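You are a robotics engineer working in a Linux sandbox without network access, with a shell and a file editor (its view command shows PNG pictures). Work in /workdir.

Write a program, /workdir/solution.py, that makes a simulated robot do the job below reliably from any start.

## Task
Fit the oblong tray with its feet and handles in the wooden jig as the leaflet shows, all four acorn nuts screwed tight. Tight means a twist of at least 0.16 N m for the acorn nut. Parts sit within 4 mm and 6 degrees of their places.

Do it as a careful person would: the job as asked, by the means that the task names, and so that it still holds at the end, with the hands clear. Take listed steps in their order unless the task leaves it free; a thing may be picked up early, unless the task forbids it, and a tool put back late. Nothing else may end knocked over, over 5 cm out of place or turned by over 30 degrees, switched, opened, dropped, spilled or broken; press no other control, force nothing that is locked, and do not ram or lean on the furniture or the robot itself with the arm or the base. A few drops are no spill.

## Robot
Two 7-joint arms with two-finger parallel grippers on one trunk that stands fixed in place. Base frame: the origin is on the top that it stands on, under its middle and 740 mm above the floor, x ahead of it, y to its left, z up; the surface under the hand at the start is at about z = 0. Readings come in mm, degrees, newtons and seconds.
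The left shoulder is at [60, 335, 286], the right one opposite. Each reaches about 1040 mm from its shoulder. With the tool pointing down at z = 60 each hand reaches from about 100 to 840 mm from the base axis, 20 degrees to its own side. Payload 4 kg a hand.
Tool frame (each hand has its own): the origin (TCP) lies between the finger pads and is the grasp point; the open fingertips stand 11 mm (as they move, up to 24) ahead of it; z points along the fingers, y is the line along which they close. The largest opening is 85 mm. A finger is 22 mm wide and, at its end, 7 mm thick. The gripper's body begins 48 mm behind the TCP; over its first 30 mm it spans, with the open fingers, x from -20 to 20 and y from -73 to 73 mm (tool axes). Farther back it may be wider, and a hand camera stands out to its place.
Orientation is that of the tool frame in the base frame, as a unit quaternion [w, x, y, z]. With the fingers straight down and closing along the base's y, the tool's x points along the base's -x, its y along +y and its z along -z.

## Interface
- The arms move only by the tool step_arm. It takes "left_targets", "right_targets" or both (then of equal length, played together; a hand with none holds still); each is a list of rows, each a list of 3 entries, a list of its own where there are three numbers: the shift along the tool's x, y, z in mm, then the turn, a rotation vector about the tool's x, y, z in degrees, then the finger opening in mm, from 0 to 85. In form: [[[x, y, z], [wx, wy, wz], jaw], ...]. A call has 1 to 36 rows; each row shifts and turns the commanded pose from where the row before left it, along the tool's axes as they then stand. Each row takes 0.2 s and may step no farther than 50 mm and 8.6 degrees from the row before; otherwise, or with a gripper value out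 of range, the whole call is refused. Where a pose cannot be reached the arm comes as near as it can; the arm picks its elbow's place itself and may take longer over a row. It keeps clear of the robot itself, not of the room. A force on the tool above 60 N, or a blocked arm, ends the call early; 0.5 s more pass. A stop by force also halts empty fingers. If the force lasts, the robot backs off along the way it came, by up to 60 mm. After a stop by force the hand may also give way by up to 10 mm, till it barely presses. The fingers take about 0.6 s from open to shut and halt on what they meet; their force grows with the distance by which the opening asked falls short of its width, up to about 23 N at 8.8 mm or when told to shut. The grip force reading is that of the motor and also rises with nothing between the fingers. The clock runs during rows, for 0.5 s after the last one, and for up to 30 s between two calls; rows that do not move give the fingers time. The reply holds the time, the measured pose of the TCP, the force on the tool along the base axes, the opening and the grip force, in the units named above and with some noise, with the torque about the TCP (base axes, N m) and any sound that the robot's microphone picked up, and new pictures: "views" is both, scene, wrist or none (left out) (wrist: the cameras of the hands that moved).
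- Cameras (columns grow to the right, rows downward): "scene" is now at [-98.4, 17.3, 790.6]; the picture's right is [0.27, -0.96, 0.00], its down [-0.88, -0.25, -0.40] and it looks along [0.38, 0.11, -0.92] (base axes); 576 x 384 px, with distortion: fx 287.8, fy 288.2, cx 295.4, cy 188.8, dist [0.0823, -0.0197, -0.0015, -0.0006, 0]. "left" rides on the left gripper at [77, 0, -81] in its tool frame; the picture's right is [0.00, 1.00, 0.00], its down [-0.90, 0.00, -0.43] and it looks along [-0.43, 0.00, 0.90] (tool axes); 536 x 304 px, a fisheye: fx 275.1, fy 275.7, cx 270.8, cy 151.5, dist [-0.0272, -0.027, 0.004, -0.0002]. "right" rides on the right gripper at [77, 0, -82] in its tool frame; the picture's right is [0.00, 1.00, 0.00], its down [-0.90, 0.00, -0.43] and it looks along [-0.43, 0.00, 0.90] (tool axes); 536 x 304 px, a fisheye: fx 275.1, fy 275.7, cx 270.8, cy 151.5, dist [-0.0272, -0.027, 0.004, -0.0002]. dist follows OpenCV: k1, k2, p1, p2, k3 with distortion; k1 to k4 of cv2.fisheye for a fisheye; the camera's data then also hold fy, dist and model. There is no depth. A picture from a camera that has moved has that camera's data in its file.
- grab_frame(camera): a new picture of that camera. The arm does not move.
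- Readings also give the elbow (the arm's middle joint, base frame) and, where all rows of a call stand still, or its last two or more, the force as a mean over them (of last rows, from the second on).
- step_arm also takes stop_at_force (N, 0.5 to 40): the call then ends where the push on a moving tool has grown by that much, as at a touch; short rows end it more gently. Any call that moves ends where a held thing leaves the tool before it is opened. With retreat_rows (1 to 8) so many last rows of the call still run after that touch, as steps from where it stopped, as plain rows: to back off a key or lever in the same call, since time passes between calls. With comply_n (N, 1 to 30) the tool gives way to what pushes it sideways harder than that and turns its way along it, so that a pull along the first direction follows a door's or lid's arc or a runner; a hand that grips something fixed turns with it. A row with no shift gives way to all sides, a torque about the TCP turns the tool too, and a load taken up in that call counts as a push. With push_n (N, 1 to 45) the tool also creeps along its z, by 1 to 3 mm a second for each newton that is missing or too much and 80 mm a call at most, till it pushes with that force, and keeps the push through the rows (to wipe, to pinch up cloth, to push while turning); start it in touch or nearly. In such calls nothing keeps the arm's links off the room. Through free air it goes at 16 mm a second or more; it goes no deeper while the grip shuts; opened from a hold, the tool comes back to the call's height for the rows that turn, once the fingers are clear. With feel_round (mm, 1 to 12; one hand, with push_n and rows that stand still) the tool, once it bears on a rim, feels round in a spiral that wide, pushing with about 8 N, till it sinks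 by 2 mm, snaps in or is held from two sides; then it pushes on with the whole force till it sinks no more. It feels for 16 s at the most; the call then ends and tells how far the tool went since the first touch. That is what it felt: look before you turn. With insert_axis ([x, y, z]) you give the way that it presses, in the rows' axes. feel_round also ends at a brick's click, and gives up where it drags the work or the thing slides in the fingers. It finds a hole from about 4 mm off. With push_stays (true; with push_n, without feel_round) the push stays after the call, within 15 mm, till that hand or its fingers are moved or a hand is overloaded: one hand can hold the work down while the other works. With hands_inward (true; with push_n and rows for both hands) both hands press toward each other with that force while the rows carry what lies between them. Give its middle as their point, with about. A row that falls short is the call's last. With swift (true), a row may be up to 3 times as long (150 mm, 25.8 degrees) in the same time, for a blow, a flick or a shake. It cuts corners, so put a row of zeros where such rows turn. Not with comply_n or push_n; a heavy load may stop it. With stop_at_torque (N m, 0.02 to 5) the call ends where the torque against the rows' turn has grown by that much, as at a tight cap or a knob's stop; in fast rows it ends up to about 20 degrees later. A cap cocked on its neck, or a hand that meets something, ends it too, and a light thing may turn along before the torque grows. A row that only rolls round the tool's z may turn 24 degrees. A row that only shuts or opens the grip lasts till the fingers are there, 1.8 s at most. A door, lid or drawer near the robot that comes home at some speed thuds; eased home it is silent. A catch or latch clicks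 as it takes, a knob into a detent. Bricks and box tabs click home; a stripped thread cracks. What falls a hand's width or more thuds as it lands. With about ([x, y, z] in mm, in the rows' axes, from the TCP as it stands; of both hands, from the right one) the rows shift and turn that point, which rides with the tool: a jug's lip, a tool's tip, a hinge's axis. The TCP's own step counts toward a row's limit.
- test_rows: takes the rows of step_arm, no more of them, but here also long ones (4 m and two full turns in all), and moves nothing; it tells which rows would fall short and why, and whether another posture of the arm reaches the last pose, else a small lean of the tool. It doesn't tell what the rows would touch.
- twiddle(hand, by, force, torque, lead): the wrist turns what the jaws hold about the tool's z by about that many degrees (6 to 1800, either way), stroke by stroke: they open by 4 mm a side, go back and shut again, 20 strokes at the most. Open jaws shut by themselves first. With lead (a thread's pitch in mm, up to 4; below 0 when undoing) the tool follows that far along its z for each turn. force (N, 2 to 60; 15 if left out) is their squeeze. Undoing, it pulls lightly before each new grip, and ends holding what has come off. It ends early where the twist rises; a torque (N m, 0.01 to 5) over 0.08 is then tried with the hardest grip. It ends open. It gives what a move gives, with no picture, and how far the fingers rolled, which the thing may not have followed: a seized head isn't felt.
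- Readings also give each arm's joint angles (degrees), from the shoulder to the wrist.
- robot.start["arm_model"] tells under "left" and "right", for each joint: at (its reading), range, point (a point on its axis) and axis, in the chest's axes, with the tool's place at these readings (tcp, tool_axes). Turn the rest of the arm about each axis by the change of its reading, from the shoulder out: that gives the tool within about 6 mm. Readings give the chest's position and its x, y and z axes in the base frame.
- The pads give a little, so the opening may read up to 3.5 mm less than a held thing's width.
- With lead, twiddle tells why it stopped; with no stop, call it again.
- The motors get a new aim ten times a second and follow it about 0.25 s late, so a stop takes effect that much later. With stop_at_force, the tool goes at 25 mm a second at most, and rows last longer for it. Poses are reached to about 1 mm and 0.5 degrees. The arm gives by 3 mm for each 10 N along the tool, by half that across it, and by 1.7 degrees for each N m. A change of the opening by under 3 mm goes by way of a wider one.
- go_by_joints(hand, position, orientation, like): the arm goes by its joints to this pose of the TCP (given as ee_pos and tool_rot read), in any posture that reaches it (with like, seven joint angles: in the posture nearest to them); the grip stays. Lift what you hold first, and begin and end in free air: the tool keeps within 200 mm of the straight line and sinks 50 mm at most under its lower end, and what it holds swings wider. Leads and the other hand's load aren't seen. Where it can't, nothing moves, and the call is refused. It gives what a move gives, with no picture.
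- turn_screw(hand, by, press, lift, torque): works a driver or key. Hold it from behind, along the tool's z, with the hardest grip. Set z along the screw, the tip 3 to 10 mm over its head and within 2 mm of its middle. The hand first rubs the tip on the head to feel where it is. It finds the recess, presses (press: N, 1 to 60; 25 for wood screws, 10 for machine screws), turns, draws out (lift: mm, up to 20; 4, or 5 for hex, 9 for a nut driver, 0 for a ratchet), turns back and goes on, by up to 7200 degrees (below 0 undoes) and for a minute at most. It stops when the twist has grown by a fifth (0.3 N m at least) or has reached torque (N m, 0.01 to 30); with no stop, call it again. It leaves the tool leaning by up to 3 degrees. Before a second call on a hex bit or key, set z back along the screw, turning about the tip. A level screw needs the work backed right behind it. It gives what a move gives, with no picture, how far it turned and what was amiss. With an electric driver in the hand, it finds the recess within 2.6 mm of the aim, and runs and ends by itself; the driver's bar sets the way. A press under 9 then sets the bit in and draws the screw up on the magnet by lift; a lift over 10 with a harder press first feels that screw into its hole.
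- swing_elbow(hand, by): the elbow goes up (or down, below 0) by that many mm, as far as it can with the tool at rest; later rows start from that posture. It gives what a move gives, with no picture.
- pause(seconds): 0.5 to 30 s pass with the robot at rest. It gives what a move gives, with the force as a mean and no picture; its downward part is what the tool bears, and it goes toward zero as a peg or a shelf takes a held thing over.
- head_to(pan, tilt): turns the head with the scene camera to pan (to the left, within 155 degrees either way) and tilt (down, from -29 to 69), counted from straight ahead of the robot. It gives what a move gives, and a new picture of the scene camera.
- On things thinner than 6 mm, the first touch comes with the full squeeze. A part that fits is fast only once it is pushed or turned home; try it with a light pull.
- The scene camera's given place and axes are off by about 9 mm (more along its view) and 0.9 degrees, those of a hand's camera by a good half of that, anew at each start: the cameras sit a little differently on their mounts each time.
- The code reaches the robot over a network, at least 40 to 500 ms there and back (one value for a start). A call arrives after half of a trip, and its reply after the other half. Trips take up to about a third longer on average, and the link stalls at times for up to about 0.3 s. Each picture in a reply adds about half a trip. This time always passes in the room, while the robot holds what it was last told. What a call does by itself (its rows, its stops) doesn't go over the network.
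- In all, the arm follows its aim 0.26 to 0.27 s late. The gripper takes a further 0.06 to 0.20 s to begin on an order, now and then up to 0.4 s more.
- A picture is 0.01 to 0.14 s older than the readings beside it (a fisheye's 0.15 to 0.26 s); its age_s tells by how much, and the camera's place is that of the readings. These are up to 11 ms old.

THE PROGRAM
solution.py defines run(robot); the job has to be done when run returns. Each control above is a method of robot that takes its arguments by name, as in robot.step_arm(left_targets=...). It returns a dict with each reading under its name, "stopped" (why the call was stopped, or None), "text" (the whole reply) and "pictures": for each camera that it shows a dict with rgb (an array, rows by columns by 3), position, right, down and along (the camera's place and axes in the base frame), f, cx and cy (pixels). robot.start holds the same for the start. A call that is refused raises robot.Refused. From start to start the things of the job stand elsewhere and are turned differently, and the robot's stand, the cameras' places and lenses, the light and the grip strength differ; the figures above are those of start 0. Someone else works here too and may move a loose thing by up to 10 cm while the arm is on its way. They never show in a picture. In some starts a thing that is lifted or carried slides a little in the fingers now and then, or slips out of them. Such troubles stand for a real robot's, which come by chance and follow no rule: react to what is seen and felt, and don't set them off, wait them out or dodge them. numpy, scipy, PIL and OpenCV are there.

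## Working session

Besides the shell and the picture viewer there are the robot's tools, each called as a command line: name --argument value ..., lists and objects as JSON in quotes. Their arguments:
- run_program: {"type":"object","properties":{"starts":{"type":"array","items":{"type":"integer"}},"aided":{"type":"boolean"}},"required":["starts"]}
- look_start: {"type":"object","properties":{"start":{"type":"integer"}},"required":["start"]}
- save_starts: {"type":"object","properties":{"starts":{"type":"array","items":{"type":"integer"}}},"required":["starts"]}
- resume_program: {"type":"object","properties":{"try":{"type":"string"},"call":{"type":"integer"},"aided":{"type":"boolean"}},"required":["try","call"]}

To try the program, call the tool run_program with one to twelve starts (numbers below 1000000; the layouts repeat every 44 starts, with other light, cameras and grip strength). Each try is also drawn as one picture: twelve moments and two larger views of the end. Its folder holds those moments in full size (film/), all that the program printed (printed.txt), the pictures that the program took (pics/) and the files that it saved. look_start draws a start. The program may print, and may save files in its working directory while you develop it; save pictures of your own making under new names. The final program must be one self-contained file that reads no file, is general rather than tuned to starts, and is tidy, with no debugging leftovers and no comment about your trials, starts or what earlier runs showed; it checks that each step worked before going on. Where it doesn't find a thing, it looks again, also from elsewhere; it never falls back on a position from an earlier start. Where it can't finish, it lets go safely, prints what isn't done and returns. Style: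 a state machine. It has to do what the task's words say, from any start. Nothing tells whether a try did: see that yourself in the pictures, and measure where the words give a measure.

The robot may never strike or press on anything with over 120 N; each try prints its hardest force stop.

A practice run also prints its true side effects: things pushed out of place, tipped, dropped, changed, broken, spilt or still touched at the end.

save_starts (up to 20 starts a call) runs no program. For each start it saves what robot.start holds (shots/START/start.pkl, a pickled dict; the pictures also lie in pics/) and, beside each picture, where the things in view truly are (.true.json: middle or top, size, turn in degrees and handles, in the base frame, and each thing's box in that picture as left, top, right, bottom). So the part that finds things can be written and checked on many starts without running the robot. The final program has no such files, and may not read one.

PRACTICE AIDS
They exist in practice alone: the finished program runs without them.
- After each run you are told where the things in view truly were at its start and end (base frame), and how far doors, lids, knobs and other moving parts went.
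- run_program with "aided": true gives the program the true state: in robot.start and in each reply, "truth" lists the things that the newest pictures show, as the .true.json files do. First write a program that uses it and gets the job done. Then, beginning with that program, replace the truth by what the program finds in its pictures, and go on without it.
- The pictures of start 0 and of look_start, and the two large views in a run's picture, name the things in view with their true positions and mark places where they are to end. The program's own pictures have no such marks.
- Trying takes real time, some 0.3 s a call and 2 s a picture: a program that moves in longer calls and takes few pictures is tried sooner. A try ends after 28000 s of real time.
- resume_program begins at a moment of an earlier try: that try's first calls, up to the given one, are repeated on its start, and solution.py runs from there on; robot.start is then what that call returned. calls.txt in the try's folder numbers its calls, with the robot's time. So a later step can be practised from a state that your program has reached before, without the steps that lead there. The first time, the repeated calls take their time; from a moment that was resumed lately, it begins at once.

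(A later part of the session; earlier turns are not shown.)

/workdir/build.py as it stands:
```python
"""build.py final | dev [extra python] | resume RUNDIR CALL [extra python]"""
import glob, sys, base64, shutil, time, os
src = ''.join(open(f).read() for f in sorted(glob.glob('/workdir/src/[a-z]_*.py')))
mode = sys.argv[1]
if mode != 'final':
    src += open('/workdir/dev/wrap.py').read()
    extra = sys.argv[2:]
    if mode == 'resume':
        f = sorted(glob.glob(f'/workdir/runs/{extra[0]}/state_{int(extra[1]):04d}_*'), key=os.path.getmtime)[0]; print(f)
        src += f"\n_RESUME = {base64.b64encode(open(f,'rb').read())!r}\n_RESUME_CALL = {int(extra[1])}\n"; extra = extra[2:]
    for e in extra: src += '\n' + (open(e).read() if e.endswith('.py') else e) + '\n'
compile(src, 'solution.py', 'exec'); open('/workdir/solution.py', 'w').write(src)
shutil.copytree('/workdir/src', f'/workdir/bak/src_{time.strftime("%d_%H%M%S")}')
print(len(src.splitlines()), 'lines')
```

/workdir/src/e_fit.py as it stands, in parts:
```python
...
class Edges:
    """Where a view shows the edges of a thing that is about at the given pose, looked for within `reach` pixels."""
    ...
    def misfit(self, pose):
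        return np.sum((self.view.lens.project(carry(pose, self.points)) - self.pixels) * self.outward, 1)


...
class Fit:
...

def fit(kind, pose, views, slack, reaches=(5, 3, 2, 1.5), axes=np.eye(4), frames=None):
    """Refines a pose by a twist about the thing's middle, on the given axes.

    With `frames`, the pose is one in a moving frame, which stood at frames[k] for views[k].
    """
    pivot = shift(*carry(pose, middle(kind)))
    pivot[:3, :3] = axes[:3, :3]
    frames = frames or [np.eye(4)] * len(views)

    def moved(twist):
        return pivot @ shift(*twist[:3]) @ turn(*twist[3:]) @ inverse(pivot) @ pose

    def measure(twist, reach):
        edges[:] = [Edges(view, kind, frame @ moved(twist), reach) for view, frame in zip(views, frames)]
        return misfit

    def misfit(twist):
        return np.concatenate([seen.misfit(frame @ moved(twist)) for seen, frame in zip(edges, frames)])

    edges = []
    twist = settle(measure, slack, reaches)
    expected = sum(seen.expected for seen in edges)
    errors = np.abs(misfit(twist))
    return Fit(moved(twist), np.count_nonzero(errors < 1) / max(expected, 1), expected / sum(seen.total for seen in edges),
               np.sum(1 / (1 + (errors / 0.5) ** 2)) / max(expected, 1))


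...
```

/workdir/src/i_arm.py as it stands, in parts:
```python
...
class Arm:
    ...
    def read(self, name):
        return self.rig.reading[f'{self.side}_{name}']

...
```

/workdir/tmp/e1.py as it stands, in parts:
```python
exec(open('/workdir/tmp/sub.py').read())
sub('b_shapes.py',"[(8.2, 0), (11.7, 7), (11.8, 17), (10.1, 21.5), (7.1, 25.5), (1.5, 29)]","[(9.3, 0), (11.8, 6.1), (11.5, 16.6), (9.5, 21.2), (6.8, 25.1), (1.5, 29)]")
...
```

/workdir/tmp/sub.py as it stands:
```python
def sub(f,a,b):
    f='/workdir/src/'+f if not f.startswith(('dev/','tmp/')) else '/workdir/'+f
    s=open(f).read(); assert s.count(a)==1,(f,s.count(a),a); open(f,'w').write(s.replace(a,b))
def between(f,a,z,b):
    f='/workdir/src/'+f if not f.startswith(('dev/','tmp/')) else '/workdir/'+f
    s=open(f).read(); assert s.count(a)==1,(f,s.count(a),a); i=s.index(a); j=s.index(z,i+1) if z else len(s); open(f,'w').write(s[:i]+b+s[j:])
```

```bash
cd /workdir; sed -n 88,200p src/a_head.py; cat src/c_body.py; sed -n 1,60p src/d_view.py; cat src/f_find.py
```

```text
def unit(vectors):
    return vectors / (np.linalg.norm(vectors, axis=-1, keepdims=True) + 1e-12)


# ---------------------------------------------------------------- the robot's body

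SIDES = ('left', 'right')
OUTWARD = {'left': 1, 'right': -1}
SHOULDER = {side: vec(60, 330 * OUTWARD[side], 286) for side in SIDES}
UPPER_ARM, FOREARM, HAND = 420.8, 314.3, 309.6
SPAN = (256.0, 725.0)                       # from the shoulder to the wrist
JOINT_LOW = vec(-170, -120, -1, 2, -165, 14, -168)
JOINT_HIGH = vec(170, 120, 1, 144, 165, 115, 168)
DOWN = np.diag([-1.0, 1.0, -1.0, 1.0])      # the tool, pointing down and closing along y
OPEN = 85.0


def wrapped(angle, period=360.0):
    return (angle + period / 2) % period - period / 2


def wrist_of(tools):
    return tools[..., :3, 3] - HAND * tools[..., :3, 2]


def posture(side, tools):
    """Joint angles and elbow's place for tool poses, with the elbow at its highest."""
    reach = wrist_of(tools) - SHOULDER[side]
    bearing = np.arctan2(reach[..., 1], reach[..., 0])
    bend = np.arccos(np.clip((np.sum(reach ** 2, -1) - UPPER_ARM ** 2 - FOREARM ** 2) / (2 * UPPER_ARM * FOREARM), -1, 1))
    lean = (np.arctan2(np.hypot(reach[..., 0], reach[..., 1]), reach[..., 2])
            - np.arctan2(FOREARM * np.sin(bend), UPPER_ARM + FOREARM * np.cos(bend)))

    def heading(slope):
        return np.stack([np.sin(slope) * np.cos(bearing), np.sin(slope) * np.sin(bearing), np.cos(slope)], -1)

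    forearm, under = heading(lean + bend), heading(lean + bend + np.pi / 2)
    wrist = np.stack([under, np.cross(forearm, under), forearm], -2) @ tools[..., :3, :3]
    sign = OUTWARD[side]
    joints = np.stack([-sign * bearing, lean, 0 * lean, bend,
                       sign * np.arctan2(wrist[..., 1, 2], wrist[..., 0, 2]),
                       np.arccos(np.clip(wrist[..., 2, 2], -1, 1)),
                       np.pi + sign * np.arctan2(wrist[..., 2, 1], -wrist[..., 2, 0])], -1)
    return wrapped(np.degrees(joints)), SHOULDER[side] + UPPER_ARM * heading(lean)


def forward(side, joints):
    """For joint angles: the tool's pose, the elbow's place, and the tool's twist for a degree of each joint."""
    sign = OUTWARD[side]
    own_axes = np.array([(0, 0, -sign), *[(0, 1, 0), (0, 0, sign)] * 3])
    pose, points, axes = shift(*SHOULDER[side]), [], []
    for axis, angle, length in zip(own_axes, joints - vec(0, 0, 0, 0, 0, 0, 180), (0, 0, UPPER_ARM, 0, FOREARM, 0, HAND)):
        points.append(place(pose))
        axes.append(pose[:3, :3] @ axis)
        pose = pose @ turn(*axis * angle) @ shift(z=length)
    return pose, points[3], np.c_[np.radians(np.cross(axes, place(pose) - points)), axes].T


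def trace(side, joints, tools):
    """The elbow's places along a way and the joints at its end; the robot turns its joints as little as it can."""
    elbows = []
    for tool in np.repeat(tools, 2, 0):
        pose, elbow, slopes = forward(side, joints)
        joints = joints + slopes.T @ np.linalg.solve(slopes @ slopes.T + 0.002 * np.eye(6), twist_between(pose, tool))
        elbows.append(elbow)
    return np.array(elbows[1::2]), joints


def finger_blocks(jaw):
    """Both fingers as blocks in the tool frame; the tips move forward as they close."""
    half = jaw / 2
    joint = np.sqrt(57.5 ** 2 - (half - 5.7) ** 2) - 77.5
    finger = [((-11, 11), (half, half + 7), (joint + 25, joint + 44.5)),
              ((-11, 11), (half, half + 12), (joint + 5, joint + 25)),
              ((-14, 14), (half, half + 31), (joint - 17, joint + 5)),
              ((-18, 18), (half + 8, max(half + 31, 60)), (-80, joint - 15))]
    return [box(xs, sign * vec(*ys), zs) for xs, ys, zs in finger for sign in (1, -1)]


def balls_in(points):
    """Balls (x, y, z, radius) that fill the bounding box of the points."""
    low, high = points.min(0), points.max(0)
    radius = max(np.min(high - low) / 2, 3.0)
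    rows = [np.linspace(a + radius, b - radius, int(np.ceil((b - a) / (2 * radius) - 0.1))) if b - a > 2.2 * radius
            else [(a + b) / 2] for a, b in zip(low, high)]
    return np.array([(*centre, 1.12 * radius) for centre in itertools.product(*rows)])


def balls_along(start, end, radius, count):
    steps = np.linspace(0, 1, count)[:, None]
    centres = np.asarray(start)[..., None, :] * (1 - steps) + np.asarray(end)[..., None, :] * steps
    return np.concatenate([centres, np.full(centres.shape[:-1] + (1,), float(radius))], -1)


def carry_balls(poses, balls):
    centres = balls[:, :3] @ np.swapaxes(poses[..., :3, :3], -1, -2) + poses[..., None, :3, 3]
    return np.concatenate([centres, np.broadcast_to(balls[:, 3:], centres.shape[:-1] + (1,))], -1)


@lru_cache(maxsize=None)
def hand_balls(jaw):
    blocks = finger_blocks(jaw) + [box((-20, 20), (-42, 42), (-105, -48)), box((-54, -20), (-18, 18), (-120, -84)),
                                   box((64, 99), (-18, 18), (-116, -82)), box((30, 83), (-45, 45), (-175, -135))]
    return np.vstack([balls_in(block) for block in blocks] + [balls_along((0, 0, -125), (0, 0, -HAND), 46, 6)])


def link_balls(side, elbow, wrist):
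    return np.concatenate([balls_along(SHOULDER[side], elbow, 64, 9), balls_along(elbow, wrist, 48, 8)], -2)


TRUNK = np.vstack([balls_along((-30, 0, 115), (-95, 0, 600), 28, 14), balls_along((-55, 0, 100), (48, 0, 100), 34, 4),
                   balls_along((0, 0, 20), (0, 0, 50), 56, 2)]
                  + [balls_along(SHOULDER[side] * (1, 1, 0), SHOULDER[side], 54, 8) for side in SIDES]
                  + [np.r_[SHOULDER[side], 82] for side in SIDES])


# ---------------------------------------------------------------- pictures

TABLE_WOOD = vec(120, 91, 71)


class Lens:
    """A camera at the moment of a picture; `mount` is the twist that corrects its given place."""

    def __init__(self, picture, mount=np.zeros(6)):
        left, _, right = np.linalg.svd(np.array([picture[k] for k in ('right', 'down', 'along')], float).T)
        given = shift(*picture['position'])
        given[:3, :3] = left @ right
        self.pose = given @ shift(*mount[:3]) @ turn(*mount[3:])
        self.focal = vec(picture['f'], picture.get('fy', picture['f']))
        self.centre = vec(picture['cx'], picture['cy'])
        self.dist = np.r_[picture.get('dist', []), np.zeros(5)]
        self.fisheye = picture.get('model') == 'fisheye'
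        self.height, self.width = picture['rgb'].shape[:2]

    def project(self, points):
        local = (np.asarray(points, float) - self.pose[:3, 3]) @ self.pose[:3, :3]
        k = self.dist
        if self.fisheye:
            radius = np.hypot(local[..., 0], local[..., 1]) + 1e-9
            angle = np.minimum(np.arctan2(radius, local[..., 2]), 1.4)
            square = angle ** 2
            bent = angle * (1 + square * (k[0] + square * (k[1] + square * (k[2] + square * k[3]))))
            return local[..., :2] * (bent / radius)[..., None] * self.focal + self.centre
        depth = np.maximum(local[..., 2], np.hypot(local[..., 0], local[..., 1]) / 2 + 1e-9)
        x, y = local[..., 0] / depth, local[..., 1] / depth
        square = x * x + y * y
        gain = 1 + square * (k[0] + square * (k[1] + square * k[4]))
        bent = np.stack([x * gain + 2 * k[2] * x * y + k[3] * (square + 2 * x * x),
                         y * gain + 2 * k[3] * x * y + k[2] * (square + 2 * y * y)], -1)
        return bent * self.focal + self.centre

    def rays(self, pixels):
        flat = (np.asarray(pixels, float) - self.centre) / self.focal
        bent = np.linalg.norm(flat, axis=-1) + 1e-12
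        k = self.dist
        terms = k[:4] if self.fisheye else k[[0, 1, 4]]
        plain = bent
        for _ in range(12):
            plain = bent / (1 + sum(term * plain ** (2 * n + 2) for n, term in enumerate(terms)))
        angle = plain if self.fisheye else np.arctan(plain)
        local = np.concatenate([flat * (np.sin(angle) / bent)[..., None], np.cos(angle)[..., None]], -1)
        return local @ self.pose[:3, :3].T

    def on_level(self, pixels, z):
        """Where the pixels' rays meet the level plane at height z."""
        rays = self.rays(pixels)
        return self.pose[:3, 3] + rays * ((z - self.pose[2, 3]) / np.minimum(rays[..., 2], -1e-3))[..., None]


def ramp(values, start, end):
    return np.clip((values - start) / (end - start), 0, 1)




# ---------------------------------------------------------------- finding the large things

CELL = 8.0
FLOOR_PLAN = np.stack(np.meshgrid(np.arange(-400, 1400, CELL), np.arange(-1000, 1000, CELL), indexing='ij'), -1)
BORDER = 36     # cells
FLAT = vec(20, 20, 0, 0, 0, 6)      # the slack of a thing that rests on a level surface


def frame_points(half_x, half_y, z, count=9):
    steps = np.linspace(-1, 1, count)
    return np.vstack([box(half_x * steps, (-half_y, half_y), (z,)), box((-half_x, half_x), half_y * steps[1:-1], (z,))])


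# What each thing looks like: kinds of stuff, and the points where each shows.
LOOKS = {
    'jig': [('pine', frame_points(125, 70, JIG_TOP)), ('pine', frame_points(70, 35, JIG_TOP, 5)),
            ('wood', frame_points(152, 97, JIG_TOP))],
    'tray': [('steel', oval(136, 86, 20, 32)), ('steel', oval(90, 50, 20, 16)), ('wood', oval(168, 118, 20, 32))],
    'leaflet': [('paper', sheet_points(np.linspace(-170, 170, 7), (70, 130, 190, 250))),
                ('paper', np.vstack([sheet_points(np.linspace(-196, 196, 9), (12,)), sheet_points((-196, 196), (70, 130))])),
                ('wood', box(np.linspace(-196, 196, 9), (-112,), (0,))),
                ('wood', np.vstack([sheet_points((-228, 228), (12, 70)), box((-240, 240), (-90, -50), (0,))]))],
}


def floor_plan(view, image, z):
    return view.sample(image, np.dstack([FLOOR_PLAN, np.full(FLOOR_PLAN.shape[:2], z)]))


def cells_near(centre, radius):
    return np.linalg.norm(FLOOR_PLAN - centre[:2], axis=-1) < radius


def plan_value(plan, points):
    cells = np.round((np.asarray(points)[..., :2] - FLOOR_PLAN[0, 0]) / CELL)
    cells = np.clip(cells, 0, vec(*plan.shape) - 1).astype(int)
    return plan[cells[..., 0], cells[..., 1]]


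def find_table(view):
    """For each cell of the floor plan, how far it lies inside the edge of the table that the robot stands on."""
    wood = (floor_plan(view, view.likeness('wood'), 0) > 0.5).astype(np.uint8)
    _, patches = cv2.connectedComponents(cv2.morphologyEx(wood, cv2.MORPH_OPEN, np.ones((4, 4), np.uint8)))
    ours = np.isin(patches, patches[cells_near(vec(300, 0), 560)]) & (patches > 0)
    top = np.zeros_like(wood)
    cv2.fillConvexPoly(top, cv2.convexHull(np.argwhere(ours)[:, ::-1].astype(np.int32)), 1)
    top[[0, -1]] = top[:, [0, -1]] = 0
    return cv2.distanceTransform(top, cv2.DIST_L2, 5) * CELL


def search(view, kind, allowed):
    """Where, among the allowed cells, the view looks most like that thing standing on the table; None if nowhere."""
    plans = {(stuff, z): np.pad(floor_plan(view, view.likeness(stuff) - 0.4, z), BORDER) + 0.4
             for stuff, z in {(stuff, z) for stuff, points in LOOKS[kind] for z in points[:, 2]}}
    (top, left), (bottom, right) = np.argwhere(allowed).min(0), np.argwhere(allowed).max(0) + 1
    best, pose = 0.15, None
    for yaw in range(0, 360 if kind == 'leaflet' else 180, 5):
        scores = allowed[top:bottom, left:right].astype(np.float32)
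        for stuff, points in LOOKS[kind]:
            cells = np.round(carry(turn(z=yaw), points)[:, :2] / CELL).astype(int) + BORDER
            scores *= sum(plans[stuff, z][top + i:bottom + i, left + j:right + j]
                          for (i, j), z in zip(cells, points[:, 2])) / len(points)
        scores = cv2.blur(scores, (3, 3))
        row, column = np.unravel_index(np.argmax(scores), scores.shape)
        if scores[row, column] > best:
            best, pose = scores[row, column], upright(*FLOOR_PLAN[top + row, left + column], 0, yaw)
    if pose is None:
        return None
    return fit(kind, pose, [view], FLAT, (14, 8, 5, 3, 2, 1.5) if view.lens.fisheye else (6, 4, 3, 2, 1.5))


def find_wall(view, jig, leaflet):
    """The table's edge behind the leaflet, where the wall stands: a pose whose y points into the wall."""
    yaw = yaw_of(jig) + 90 * round(wrapped(yaw_of(leaflet) - yaw_of(jig)) / 90)
    along = upright(*place(leaflet), yaw)
    depths = np.arange(40, 400, 4.0)
    points = carry(along, np.stack(np.meshgrid(np.arange(-800, 800, 8.0), depths, [0.0]), -1)[:, :, 0])
    wood = view.sample(view.likeness('wood'), points)
    other = view.sample(1 - view.likeness('wood'), points)
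    edge = along @ shift(y=depths[2:-2][np.argmax(np.sum(wood[:-4] * other[4:], 1))])
    return edge @ shift(y=max(0, np.max(carry(inverse(edge), list(SHOULDER.values()))[:, 1]) + 75))


def behind_leaflet(leaflet, eye, points):
    """Whether the leaflet hides the points from the eye."""
    sheet = inverse(leaflet @ SHEET)
    eye, points = carry(sheet, eye), carry(sheet, points)
    share = eye[1] / (eye[1] - points[..., 1] + 1e-9)
    crossing = eye + (points - eye) * share[..., None]
    return ((share > 0) & (share < 1.02) & np.all(np.abs(crossing[..., [0, 2]]) < SHEET_HALF + 12, -1)
            | (np.abs(points[..., 0]) < SHEET_HALF[0] + 12) & (points[..., 1] > 0) & (points[..., 2] > -SHEET_HALF[1]))
```

```bash
cd /workdir; cat src/h_plan.py; python3 build.py final; awk 'length>120' solution.py | wc -l; awk 'length>130' solution.py | wc -l; awk '{ if (length>m) m=length } END {print m}' solution.py
```

```text
# ---------------------------------------------------------------- planning the arms' ways

CAMERA = shift(77, 0, -81.5) @ turn(y=-25.5)    # in the tool frame; it looks along its z
MAST_BEARING = 107.0                            # from a shoulder, inward
CLUTTER = 68.0      # whatever lies about unseen is lower than this


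def stance_of(side, tool):
    """A tool pose in terms that blend well: the wrist's bearing and distance, the tool's height, spin and lean."""
    reach = wrist_of(tool) - SHOULDER[side]
    bearing = np.degrees(np.arctan2(reach[1], reach[0]))
    *_, z, w = Rotation.from_matrix((tool @ DOWN)[:3, :3]).as_quat()
    yaw = 2 * np.degrees(np.arctan2(z, w))
    lean = twist_between(np.eye(4), turn(z=-yaw) @ tool @ DOWN)[3:5]
    roll = 180 - posture(side, tool)[0][6]
    return vec(bearing, np.hypot(*reach[:2]), tool[2, 3], roll + wrapped(OUTWARD[side] * (yaw - bearing) - roll), *lean)


def tools_at(side, stances):
    """The tool poses for stances, with the wrist kept within the arm's span."""
    bearing, distance, height, spin = stances.T[:4]
    axes = (Rotation.from_euler('z', bearing + OUTWARD[side] * spin, degrees=True)
            * Rotation.from_rotvec(np.c_[stances[:, 4:], 0 * spin], degrees=True)).as_matrix() @ DOWN[:3, :3]
    rise = height - HAND * axes[:, 2, 2] - SHOULDER[side][2]
    distance = np.clip(distance, *(np.sqrt(np.maximum(span ** 2 - rise ** 2, 0)) for span in SPAN))
    reach = np.c_[distance * np.cos(np.radians(bearing)), distance * np.sin(np.radians(bearing)), rise]
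    tools = np.tile(np.eye(4), (len(stances), 1, 1))
    tools[:, :3, :3], tools[:, :3, 3] = axes, SHOULDER[side] + reach + HAND * axes[:, :, 2]
    return tools


def travelled(tools):
    """How far along a way each of its poses lies, in rows at full speed."""
    steps = np.linalg.norm(np.diff(tools[:, :3, 3], axis=0), axis=1)
    turns = Rotation.from_matrix(tools[1:, :3, :3] @ np.swapaxes(tools[:-1, :3, :3], 1, 2)).magnitude()
    return np.r_[0, np.cumsum(np.maximum(steps / 42, np.degrees(turns) / 7.6))]


def sweep(side, stances, pace):
    """Tool poses from the first stance by way of the others, `pace` rows apart."""
    way = [stances[0]]
    for start, end in zip(stances, stances[1:]):
        shares = np.linspace(0, 1, 25)
        run = travelled(tools_at(side, start + (end - start) * shares[:, None]))
        shares = np.interp(np.linspace(0, run[-1], int(np.ceil(run[-1] / pace - 0.01)) + 1), run, shares)
        way += list(start + (end - start) * shares[1:, None])
    return tools_at(side, np.array(way))


def swing(tools, tool):
    """The cost of the turn from one tool pose to each of the others."""
    return 0.15 * Rotation.from_matrix(tools[:, :3, :3] @ tool[:3, :3].T).magnitude()


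def strain(side, tools):
    """How near the poses bring the arm to its limits: 0 when at ease, infinite when beyond them."""
    joints = posture(side, tools)[0]
    spare = np.minimum(joints - JOINT_LOW, JOINT_HIGH - joints)[..., [0, 1, 4, 5, 6]].min(-1)
    span = np.linalg.norm(wrist_of(tools) - SHOULDER[side], axis=-1)
    spare = np.minimum(spare, np.minimum(span - SPAN[0], SPAN[1] - span) + 0.01)
    return np.where(spare < 0, np.inf, ramp(spare, 30, 0) ** 2)


@lru_cache(maxsize=None)
def part_balls(kind):
    return np.vstack([carry_balls(frame, balls_in(np.array([-half, half])))
                      for frame, half in ([block((-140, -92, 0), (140, 92, 24))] if kind == 'tray' else BLOCKS[kind])])


@dataclass
class Load:
    """A part in the fingers."""
    kind: str
    pose: np.ndarray    # in the tool frame
    width: float


def tool_balls(jaw, load=None):
    """Balls on the tool: the hand and what it holds."""
    balls = hand_balls(round(jaw))
    return np.vstack([balls, carry_balls(load.pose, part_balls(load.kind))]) if load else balls


def lowest(tool, balls):
    return np.min(carry_balls(tool, balls) @ (0, 0, 1, -1))


def clearance(balls, others):
    return np.min(cdist(balls[:, :3], others[:, :3]) - balls[:, 3:] - others[:, 3])


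class Space:
    """The room that one arm has to move in."""

    def __init__(self, side, blocks, robot_balls):
        self.side, self.robot_balls = side, robot_balls
        self.frames, self.halves = blocks

    def to_blocks(self, balls, chosen=slice(None), skim=False):
        """From each ball to each block; with `skim`, a fingertip that stays above a block counts as well clear of it."""
        frames, halves = self.frames[chosen], self.halves[chosen]
        axes, radii = frames[:, :3, :3], balls[..., 3:]
        local = (balls[..., :3] @ np.hstack(axes)).reshape(balls.shape[:-1] + (-1, 3)) - (frames[:, None, :3, 3] @ axes)[:, 0]
        beyond = np.maximum(np.abs(local) - halves, 0)
        distances = np.sqrt(np.einsum('...k,...k', beyond, beyond)) - radii
        return distances + 9 * ((beyond[..., 2] > radii + 0.5) & (radii < 5)) if skim else distances

    def room(self, tools, balls, skim=False):
        """For each tool pose, the least distance from the arm, with these balls on its tool, to anything else."""
        hand = carry_balls(tools, balls)
        links = link_balls(self.side, posture(self.side, tools)[1], wrist_of(tools))
        near = self.to_blocks(np.c_[tools[:, :3, 3], np.full(len(tools), 280)]).min(0) < 0
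        large = self.halves.max(1) > 150
        outer = np.concatenate([hand, links[:, 9:]], 1)
        between = cdist(outer[..., :3].reshape(-1, 3), self.robot_balls[:, :3]) - self.robot_balls[:, 3]
        return np.min([self.to_blocks(hand, near | large, skim).min((1, 2)), self.to_blocks(links[:, 3:], large).min((1, 2)),
                       np.min(between.min(1).reshape(outer.shape[:2]) - outer[..., 3], 1)], 0)

    def cost(self, stops, balls):
        """How awkward each candidate is, infinite if it can't be done; stops[n, k] is its k-th pose."""
        costs = strain(self.side, stops).max(1)
        able = np.isfinite(costs)
        if able.any():
            room = self.room(stops[able].reshape(-1, 4, 4), balls, skim=True).reshape(-1, stops.shape[1]).min(1)
            costs[able] += np.where(room < 0.5, np.inf, 3 * ramp(room, 9, 0) ** 2)
        return costs

    def blindness(self, tools, target):
        """For each tool pose, 1 if something stands between its camera and the target, else 0."""
        sight = balls_along((tools @ CAMERA)[..., :3, 3], target, 6, 12)[..., :-1, :]
        near = self.to_blocks(np.r_[target, 250]) < 0
        return 1.0 * (self.to_blocks(sight, near).min((-2, -1)) < 0)

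    def passable(self, stances, balls, needed):
        tools = sweep(self.side, stances, 0.3)
        joints = posture(self.side, tools)[0]
        low, high = np.minimum(JOINT_LOW - 3, joints[0] - 1), np.maximum(JOINT_HIGH + 3, joints[0] + 1)
        return (np.all((joints > low) & (joints < high)) and np.all(np.abs(np.diff(joints, axis=0)) < 25)
                and self.room(tools, balls).min() > needed)

    def detours(self, first, last, level):
        """Stances to pass between two others: none, nearer in or further out, or tucked in past the camera's mast."""
        yield []
        for distance in (420, 560, 330):
            yield [vec(stance[0], distance, *stance[2:4], *stance[4:] * level) for stance in (first, last)]
        inward = -OUTWARD[self.side]
        behind = [inward * stance[0] > MAST_BEARING for stance in (first, last)]
        for spin in (90, 270) if behind[0] != behind[1] and not level else ():
            yield [vec(inward * (MAST_BEARING + (33 if end else -40)), 220, 200, spin, 0, 0) for end in behind]

    def way_out(self, tool, balls, height):
        """The stance to which the tool can rise, straight up or else along its fingers, to clear that height; or None."""
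        stance, rise = stance_of(self.side, tool), max(0, height - lowest(tool, balls))
        needed = min(0.5, self.room(tool[None], balls)[0] - 1.5)
        ends = stance + (0, 0, rise, 0, 0, 0), stance_of(self.side, tool @ shift(z=rise / min(tool[2, 2], -0.5)))
        return next((end for end in ends if self.passable([stance, end], balls, needed)), None)

    def routes(self, start, end, balls, level):
        """Free routes between two tool poses as stances, the plainest first: up, across and down; `level` keeps the lean."""
        least = min(1, self.room(start[None], balls)[0] - 1.5)
        for lift in (0, 45, 110) if level else (0, 45, 110, 200, 300):
            first, last = (self.way_out(tool, balls, CLUTTER + lift) for tool in (start, end))
            if first is None or last is None:
                return
            tops = self.room(tools_at(self.side, np.array([first, last])), balls)
            for detour in self.detours(first, last, level):
                if self.passable([first, *detour, last], balls, np.clip(tops.min() - 1, least, 8)):
                    yield [stance_of(self.side, start), first, *detour, last, stance_of(self.side, end)]

    def bears(self, tools, elbows, load=None):
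        """Whether the arm, with its elbow there, keeps off the room, and well off a tray that it carries."""
        links = link_balls(self.side, elbows, wrist_of(tools))
        room = self.to_blocks(links[:, 3:], self.halves.max(1) > 150).min((1, 2))
        if room.min() < min(4, room[0] - 1.5):
            return False
        if load is not None and load.kind == 'tray':
            rims = carry_balls(tools @ load.pose, np.c_[oval(143, 94, 12, 24), np.full(24, 14)])
            room = vec(*[clearance(rim, own[:13]) for rim, own in zip(rims, links)])
            return room.min() > min(35, room[0] - 3, room[-1] - 3)
        return True

    def ways(self, joints, start, end, jaw, load=None):
        """Free ways from a posture to a tool pose: the rows' poses, and the joints at the end."""
        tray = load is not None and load.kind == 'tray'
        for route in itertools.islice(self.routes(start, end, tool_balls(jaw, load), tray), 8):
            way = np.array([start, *sweep(self.side, route, 0.5 if tray else 1)[1:-1], end])
            elbows, final = trace(self.side, joints, way)
            if self.bears(way, elbows, load):
                yield list(way[1:]), final


def viewpoints(target, distances, yaws, elevations=(64.5, 52, 77, 40)):
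    """Tool poses whose camera looks at the target, and how far each is from the first choices."""
    choices = list(itertools.product(enumerate(distances), enumerate(elevations), yaws))
    tools = [shift(*target) @ turn(z=yaw) @ turn(y=elevation - 90) @ DOWN @ shift(z=-distance) @ inverse(CAMERA)
             for (_, distance), (_, elevation), yaw in choices]
    return np.array(tools), np.array([0.8 * far + 0.5 * steep for (far, _), (steep, _), _ in choices])
2311 lines
46
4
138
```

```bash
cd /workdir; python3 - <<'EOF'
exec(open('/workdir/tmp/sub.py').read())
sub('e_fit.py','''def fit(kind, pose, views, slack, reaches=(5, 3, 2, 1.5), axes=np.eye(4), frames=None):
    """Refines a pose by a twist about the thing's middle, on the given axes.

    With `frames`, the pose is one in a moving frame, which stood at frames[k] for views[k].
    """
''','''def fit(kind, pose, views, slack, reaches=(5, 3, 2, 1.5), axes=np.eye(4)):
    """Refines a pose by a twist about the thing's middle, on the given axes."""
''')
sub('e_fit.py',"    frames = frames or [np.eye(4)] * len(views)\n","")
sub('e_fit.py',"[Edges(view, kind, frame @ moved(twist), reach) for view, frame in zip(views, frames)]","[Edges(view, kind, moved(twist), reach) for view in views]")
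sub('e_fit.py',"[seen.misfit(frame @ moved(twist)) for seen, frame in zip(edges, frames)]","[seen.misfit(moved(twist)) for seen in edges]")
EOF
grep -n "frames=" src/*.py; awk 'length>120 {print FILENAME":"FNR": "$0}' src/*.py
```

```text
src/c_body.py:28:     bend = np.arccos(np.clip((np.sum(reach ** 2, -1) - UPPER_ARM ** 2 - FOREARM ** 2) / (2 * UPPER_ARM * FOREARM), -1, 1))
src/c_body.py:50:     for axis, angle, length in zip(own_axes, joints - vec(0, 0, 0, 0, 0, 0, 180), (0, 0, UPPER_ARM, 0, FOREARM, 0, HAND)):
src/e_fit.py:72:         fall = (inside[:, :-8] + inside[:, 2:-6] - inside[:, 6:-2] - inside[:, 8:]) / 2 * (clear[:, 1:-7] & clear[:, 7:-1])
src/e_fit.py:80:         found = offsets[best] + np.clip(0.25 * (before - after) / np.minimum(before - 2 * peak + after, -1e-6), -0.5, 0.5)
src/e_fit.py:138:     return Fit(moved(twist), np.count_nonzero(errors < 1) / max(expected, 1), expected / sum(seen.total for seen in edges),
src/e_fit.py:164:     pose = apply(settle(measure, np.r_[30, 30, 5, [4, 4, 4, 0.4, 0.4, 0.4] * len(cameras)], (22, 16, 10, 6, 3, 2, 1.5, 1.5)))
src/f_find.py:22:                 ('paper', np.vstack([sheet_points(np.linspace(-196, 196, 9), (12,)), sheet_points((-196, 196), (70, 130))])),
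src/h_plan.py:102:         """From each ball to each block; with `skim`, a fingertip that stays above a block counts as well clear of it."""
src/h_plan.py:105:         local = (balls[..., :3] @ np.hstack(axes)).reshape(balls.shape[:-1] + (-1, 3)) - (frames[:, None, :3, 3] @ axes)[:, 0]
src/h_plan.py:118:         return np.min([self.to_blocks(hand, near | large, skim).min((1, 2)), self.to_blocks(links[:, 3:], large).min((1, 2)),
src/h_plan.py:154:         """The stance to which the tool can rise, straight up or else along its fingers, to clear that height; or None."""
src/h_plan.py:161:         """Free routes between two tool poses as stances, the plainest first: up, across and down; `level` keeps the lean."""
src/j_grasp.py:13:     """The tool pose, closing along the frame's y, that has the frame's origin between its pads, `back` from the tips."""
src/j_grasp.py:40:         ways = [(pinch(upright(0, 0, height, yaw), sign * pitch, sign * across * (pitch < 60), back), abs(pitch - 45) / 15)
src/j_grasp.py:41:                 for yaw in range(0, 360, 180 if kind == 'handle' else 15) for pitch in (35, 45, 55, 72, 90) for sign in (1, -1)]
src/j_grasp.py:54:                 for yaw in range(0, 360, 15) for pitch in pitches for across in ((0, 5, -5) if abs(pitch) < 15 else (0,))]
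src/j_grasp.py:90:         stops = np.concatenate([stops] + [turned_about(twist_about, share * FIRST_TURN) @ stops[:, :1] for share in (0.5, 1)], 1)
src/j_grasp.py:114:                   for index, total in zip(batch, (costs[batch] + extra.reshape(len(goals), -1)).T) if np.isfinite(total.min())]
src/j_grasp.py:143:     for lean, across, (first, last) in itertools.product((0, 3, 6), (90, 270), ((-47, 47), (-47, 0), (0, 47), (-23, 23))):
src/j_grasp.py:148:         stroke.cost = space.cost(stops[None], hand_balls(STROKE_OPENING))[0] + lean + 94 / (last - first) + swing(along[:1], tool)[0]
src/k_spot.py:52:         return cv2.resize(cv2.dilate(mask.astype(np.uint8), np.ones((3, 3))), size[::-1], interpolation=cv2.INTER_NEAREST) > 0
src/k_spot.py:55:     on_jig = np.any([np.all(np.abs(carry(inverse(bench.jig), hits(z))[..., :2]) < JIG_HALF, -1) for z in (0, JIG_TOP)], 0)
src/k_spot.py:146:     """The parts that the view shows at points for which wanted(point) holds; brass that fits no shape is a faint hint."""
src/k_spot.py:199:     areas = statistics[:, 4] / scale ** 2 * ramp(np.linalg.norm(centres - view.lens.project(point), axis=1) / scale, 60, 15)
src/k_spot.py:216:         for pose in (turn(z=yaw) @ turn(y=slope) @ shift(*-middle(kind)) for slope in slopes for yaw in yaws_of(kind, slope)):
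src/k_spot.py:229:     if abs(slope - tilt_of(found.pose)) < (22 if kind == 'nut' else 12) and abs(carry(pose, middle(kind))[2] - centre[2]) < 4.5:
src/k_spot.py:243:         gains, purities, _ = zip(*[agreement(evidence, view.lens, kind, found.pose) for evidence, view in zip(evidences, views)])
src/k_spot.py:245:         if gain > most and found.match > 0.55 and np.mean(purities) > 0.15 and -5 < underside(kind, found.pose) < CLUTTER:
src/l_motion.py:55:         Where it can be had, it is from another side than before, and toward the wall, so that no lamp glares on the metal.
src/l_motion.py:61:             costs += self.space(arm).cost(tools[:, None], balls + (0, 0, 0, 8)) + swing(tools, arm.aim) + 0.4 * arm.resting
src/l_motion.py:84:         for there, joints in itertools.islice(self.space(arm).ways(arm.joints, arm.aim, pick @ shift(z=-HOVER), holds.opening), 1):
src/l_motion.py:86:             for onward, _ in self.space(arm, [part]).ways(joints, shift(z=12) @ pick, shift(z=25) @ put, holds.width, load):
src/l_motion.py:92:         options = [(arm, [transfer for transfer in transfers(self.space(arm, [part]), part, goals, arm.aim, twist, self.tried)
src/l_motion.py:94:         for arm, ways in sorted(options, key=lambda option: option[1][0].cost + 0.4 * option[0].resting if option[1] else 0):
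src/l_motion.py:115:         clear = ((space.to_blocks(balls, space.frames[:, 2, 3] > 0).min(-1) > 0) & (plan_value(self.bench.top, balls) > radius)
src/m_job.py:93:         bench.leaflet = fit('leaflet', leaflet.pose if leaflet else bench.leaflet, views, FLAT, (22, 14, 8, 5, 3, 2)).pose
src/m_job.py:117:         return [part for part in self.bench.loose if not part.sure and (part.quality >= WELL_SEEN or self.bench.missing())
src/m_job.py:124:             self.task = Task(max(hints, key=lambda hint: (hint.kind == 'tray', hint.quality + 0.3 * (hint.kind in missing))))
src/m_job.py:228:         return self.stage == 'tray' != part.kind and not part.set_aside and np.min(tray_radius(self.bench.jig, ends, 45)) < 1
src/m_job.py:234:             transfer = self.motion.plan(part, places) or part.fallen and self.motion.plan(part, places @ as_it_lies(part.kind, part.pose))
src/m_job.py:237:             transfer = self.motion.plan(part, goals, part.kind == 'nut', np.inf if part.set_aside or part.kind == 'tray' else 1)
src/m_job.py:321:             outline = fit('tray', arm.tool @ arm.load.pose, [view], (6, 6, 6, 4, 4, 3), (16, 10, 6, 4, 3, 2, 1.5), axes=goal)
src/m_job.py:366:         arm.play(poses + [centre @ inverse(arm.load.pose)] * 3, push_n=3, insert_axis=(-arm.aim[2, :3]).round(4).tolist())
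src/m_job.py:384:             arm.play([shift(z=-angle / 360) @ turned_about(pivot, angle) @ arm.aim for angle in np.linspace(0, FIRST_TURN, 7)[1:]])
src/m_job.py:499:         slot.tight = bool(touched) and carry(inverse(slot.pose), carry(arm.tool, (0, 0, TIP)))[2] < NUT_HEIGHT + THREAD / 2
src/m_job.py:553:         undone = [slot.name for slot in self.bench.slots if not slot.done] if self.bench and self.bench.slots else ['everything']
```

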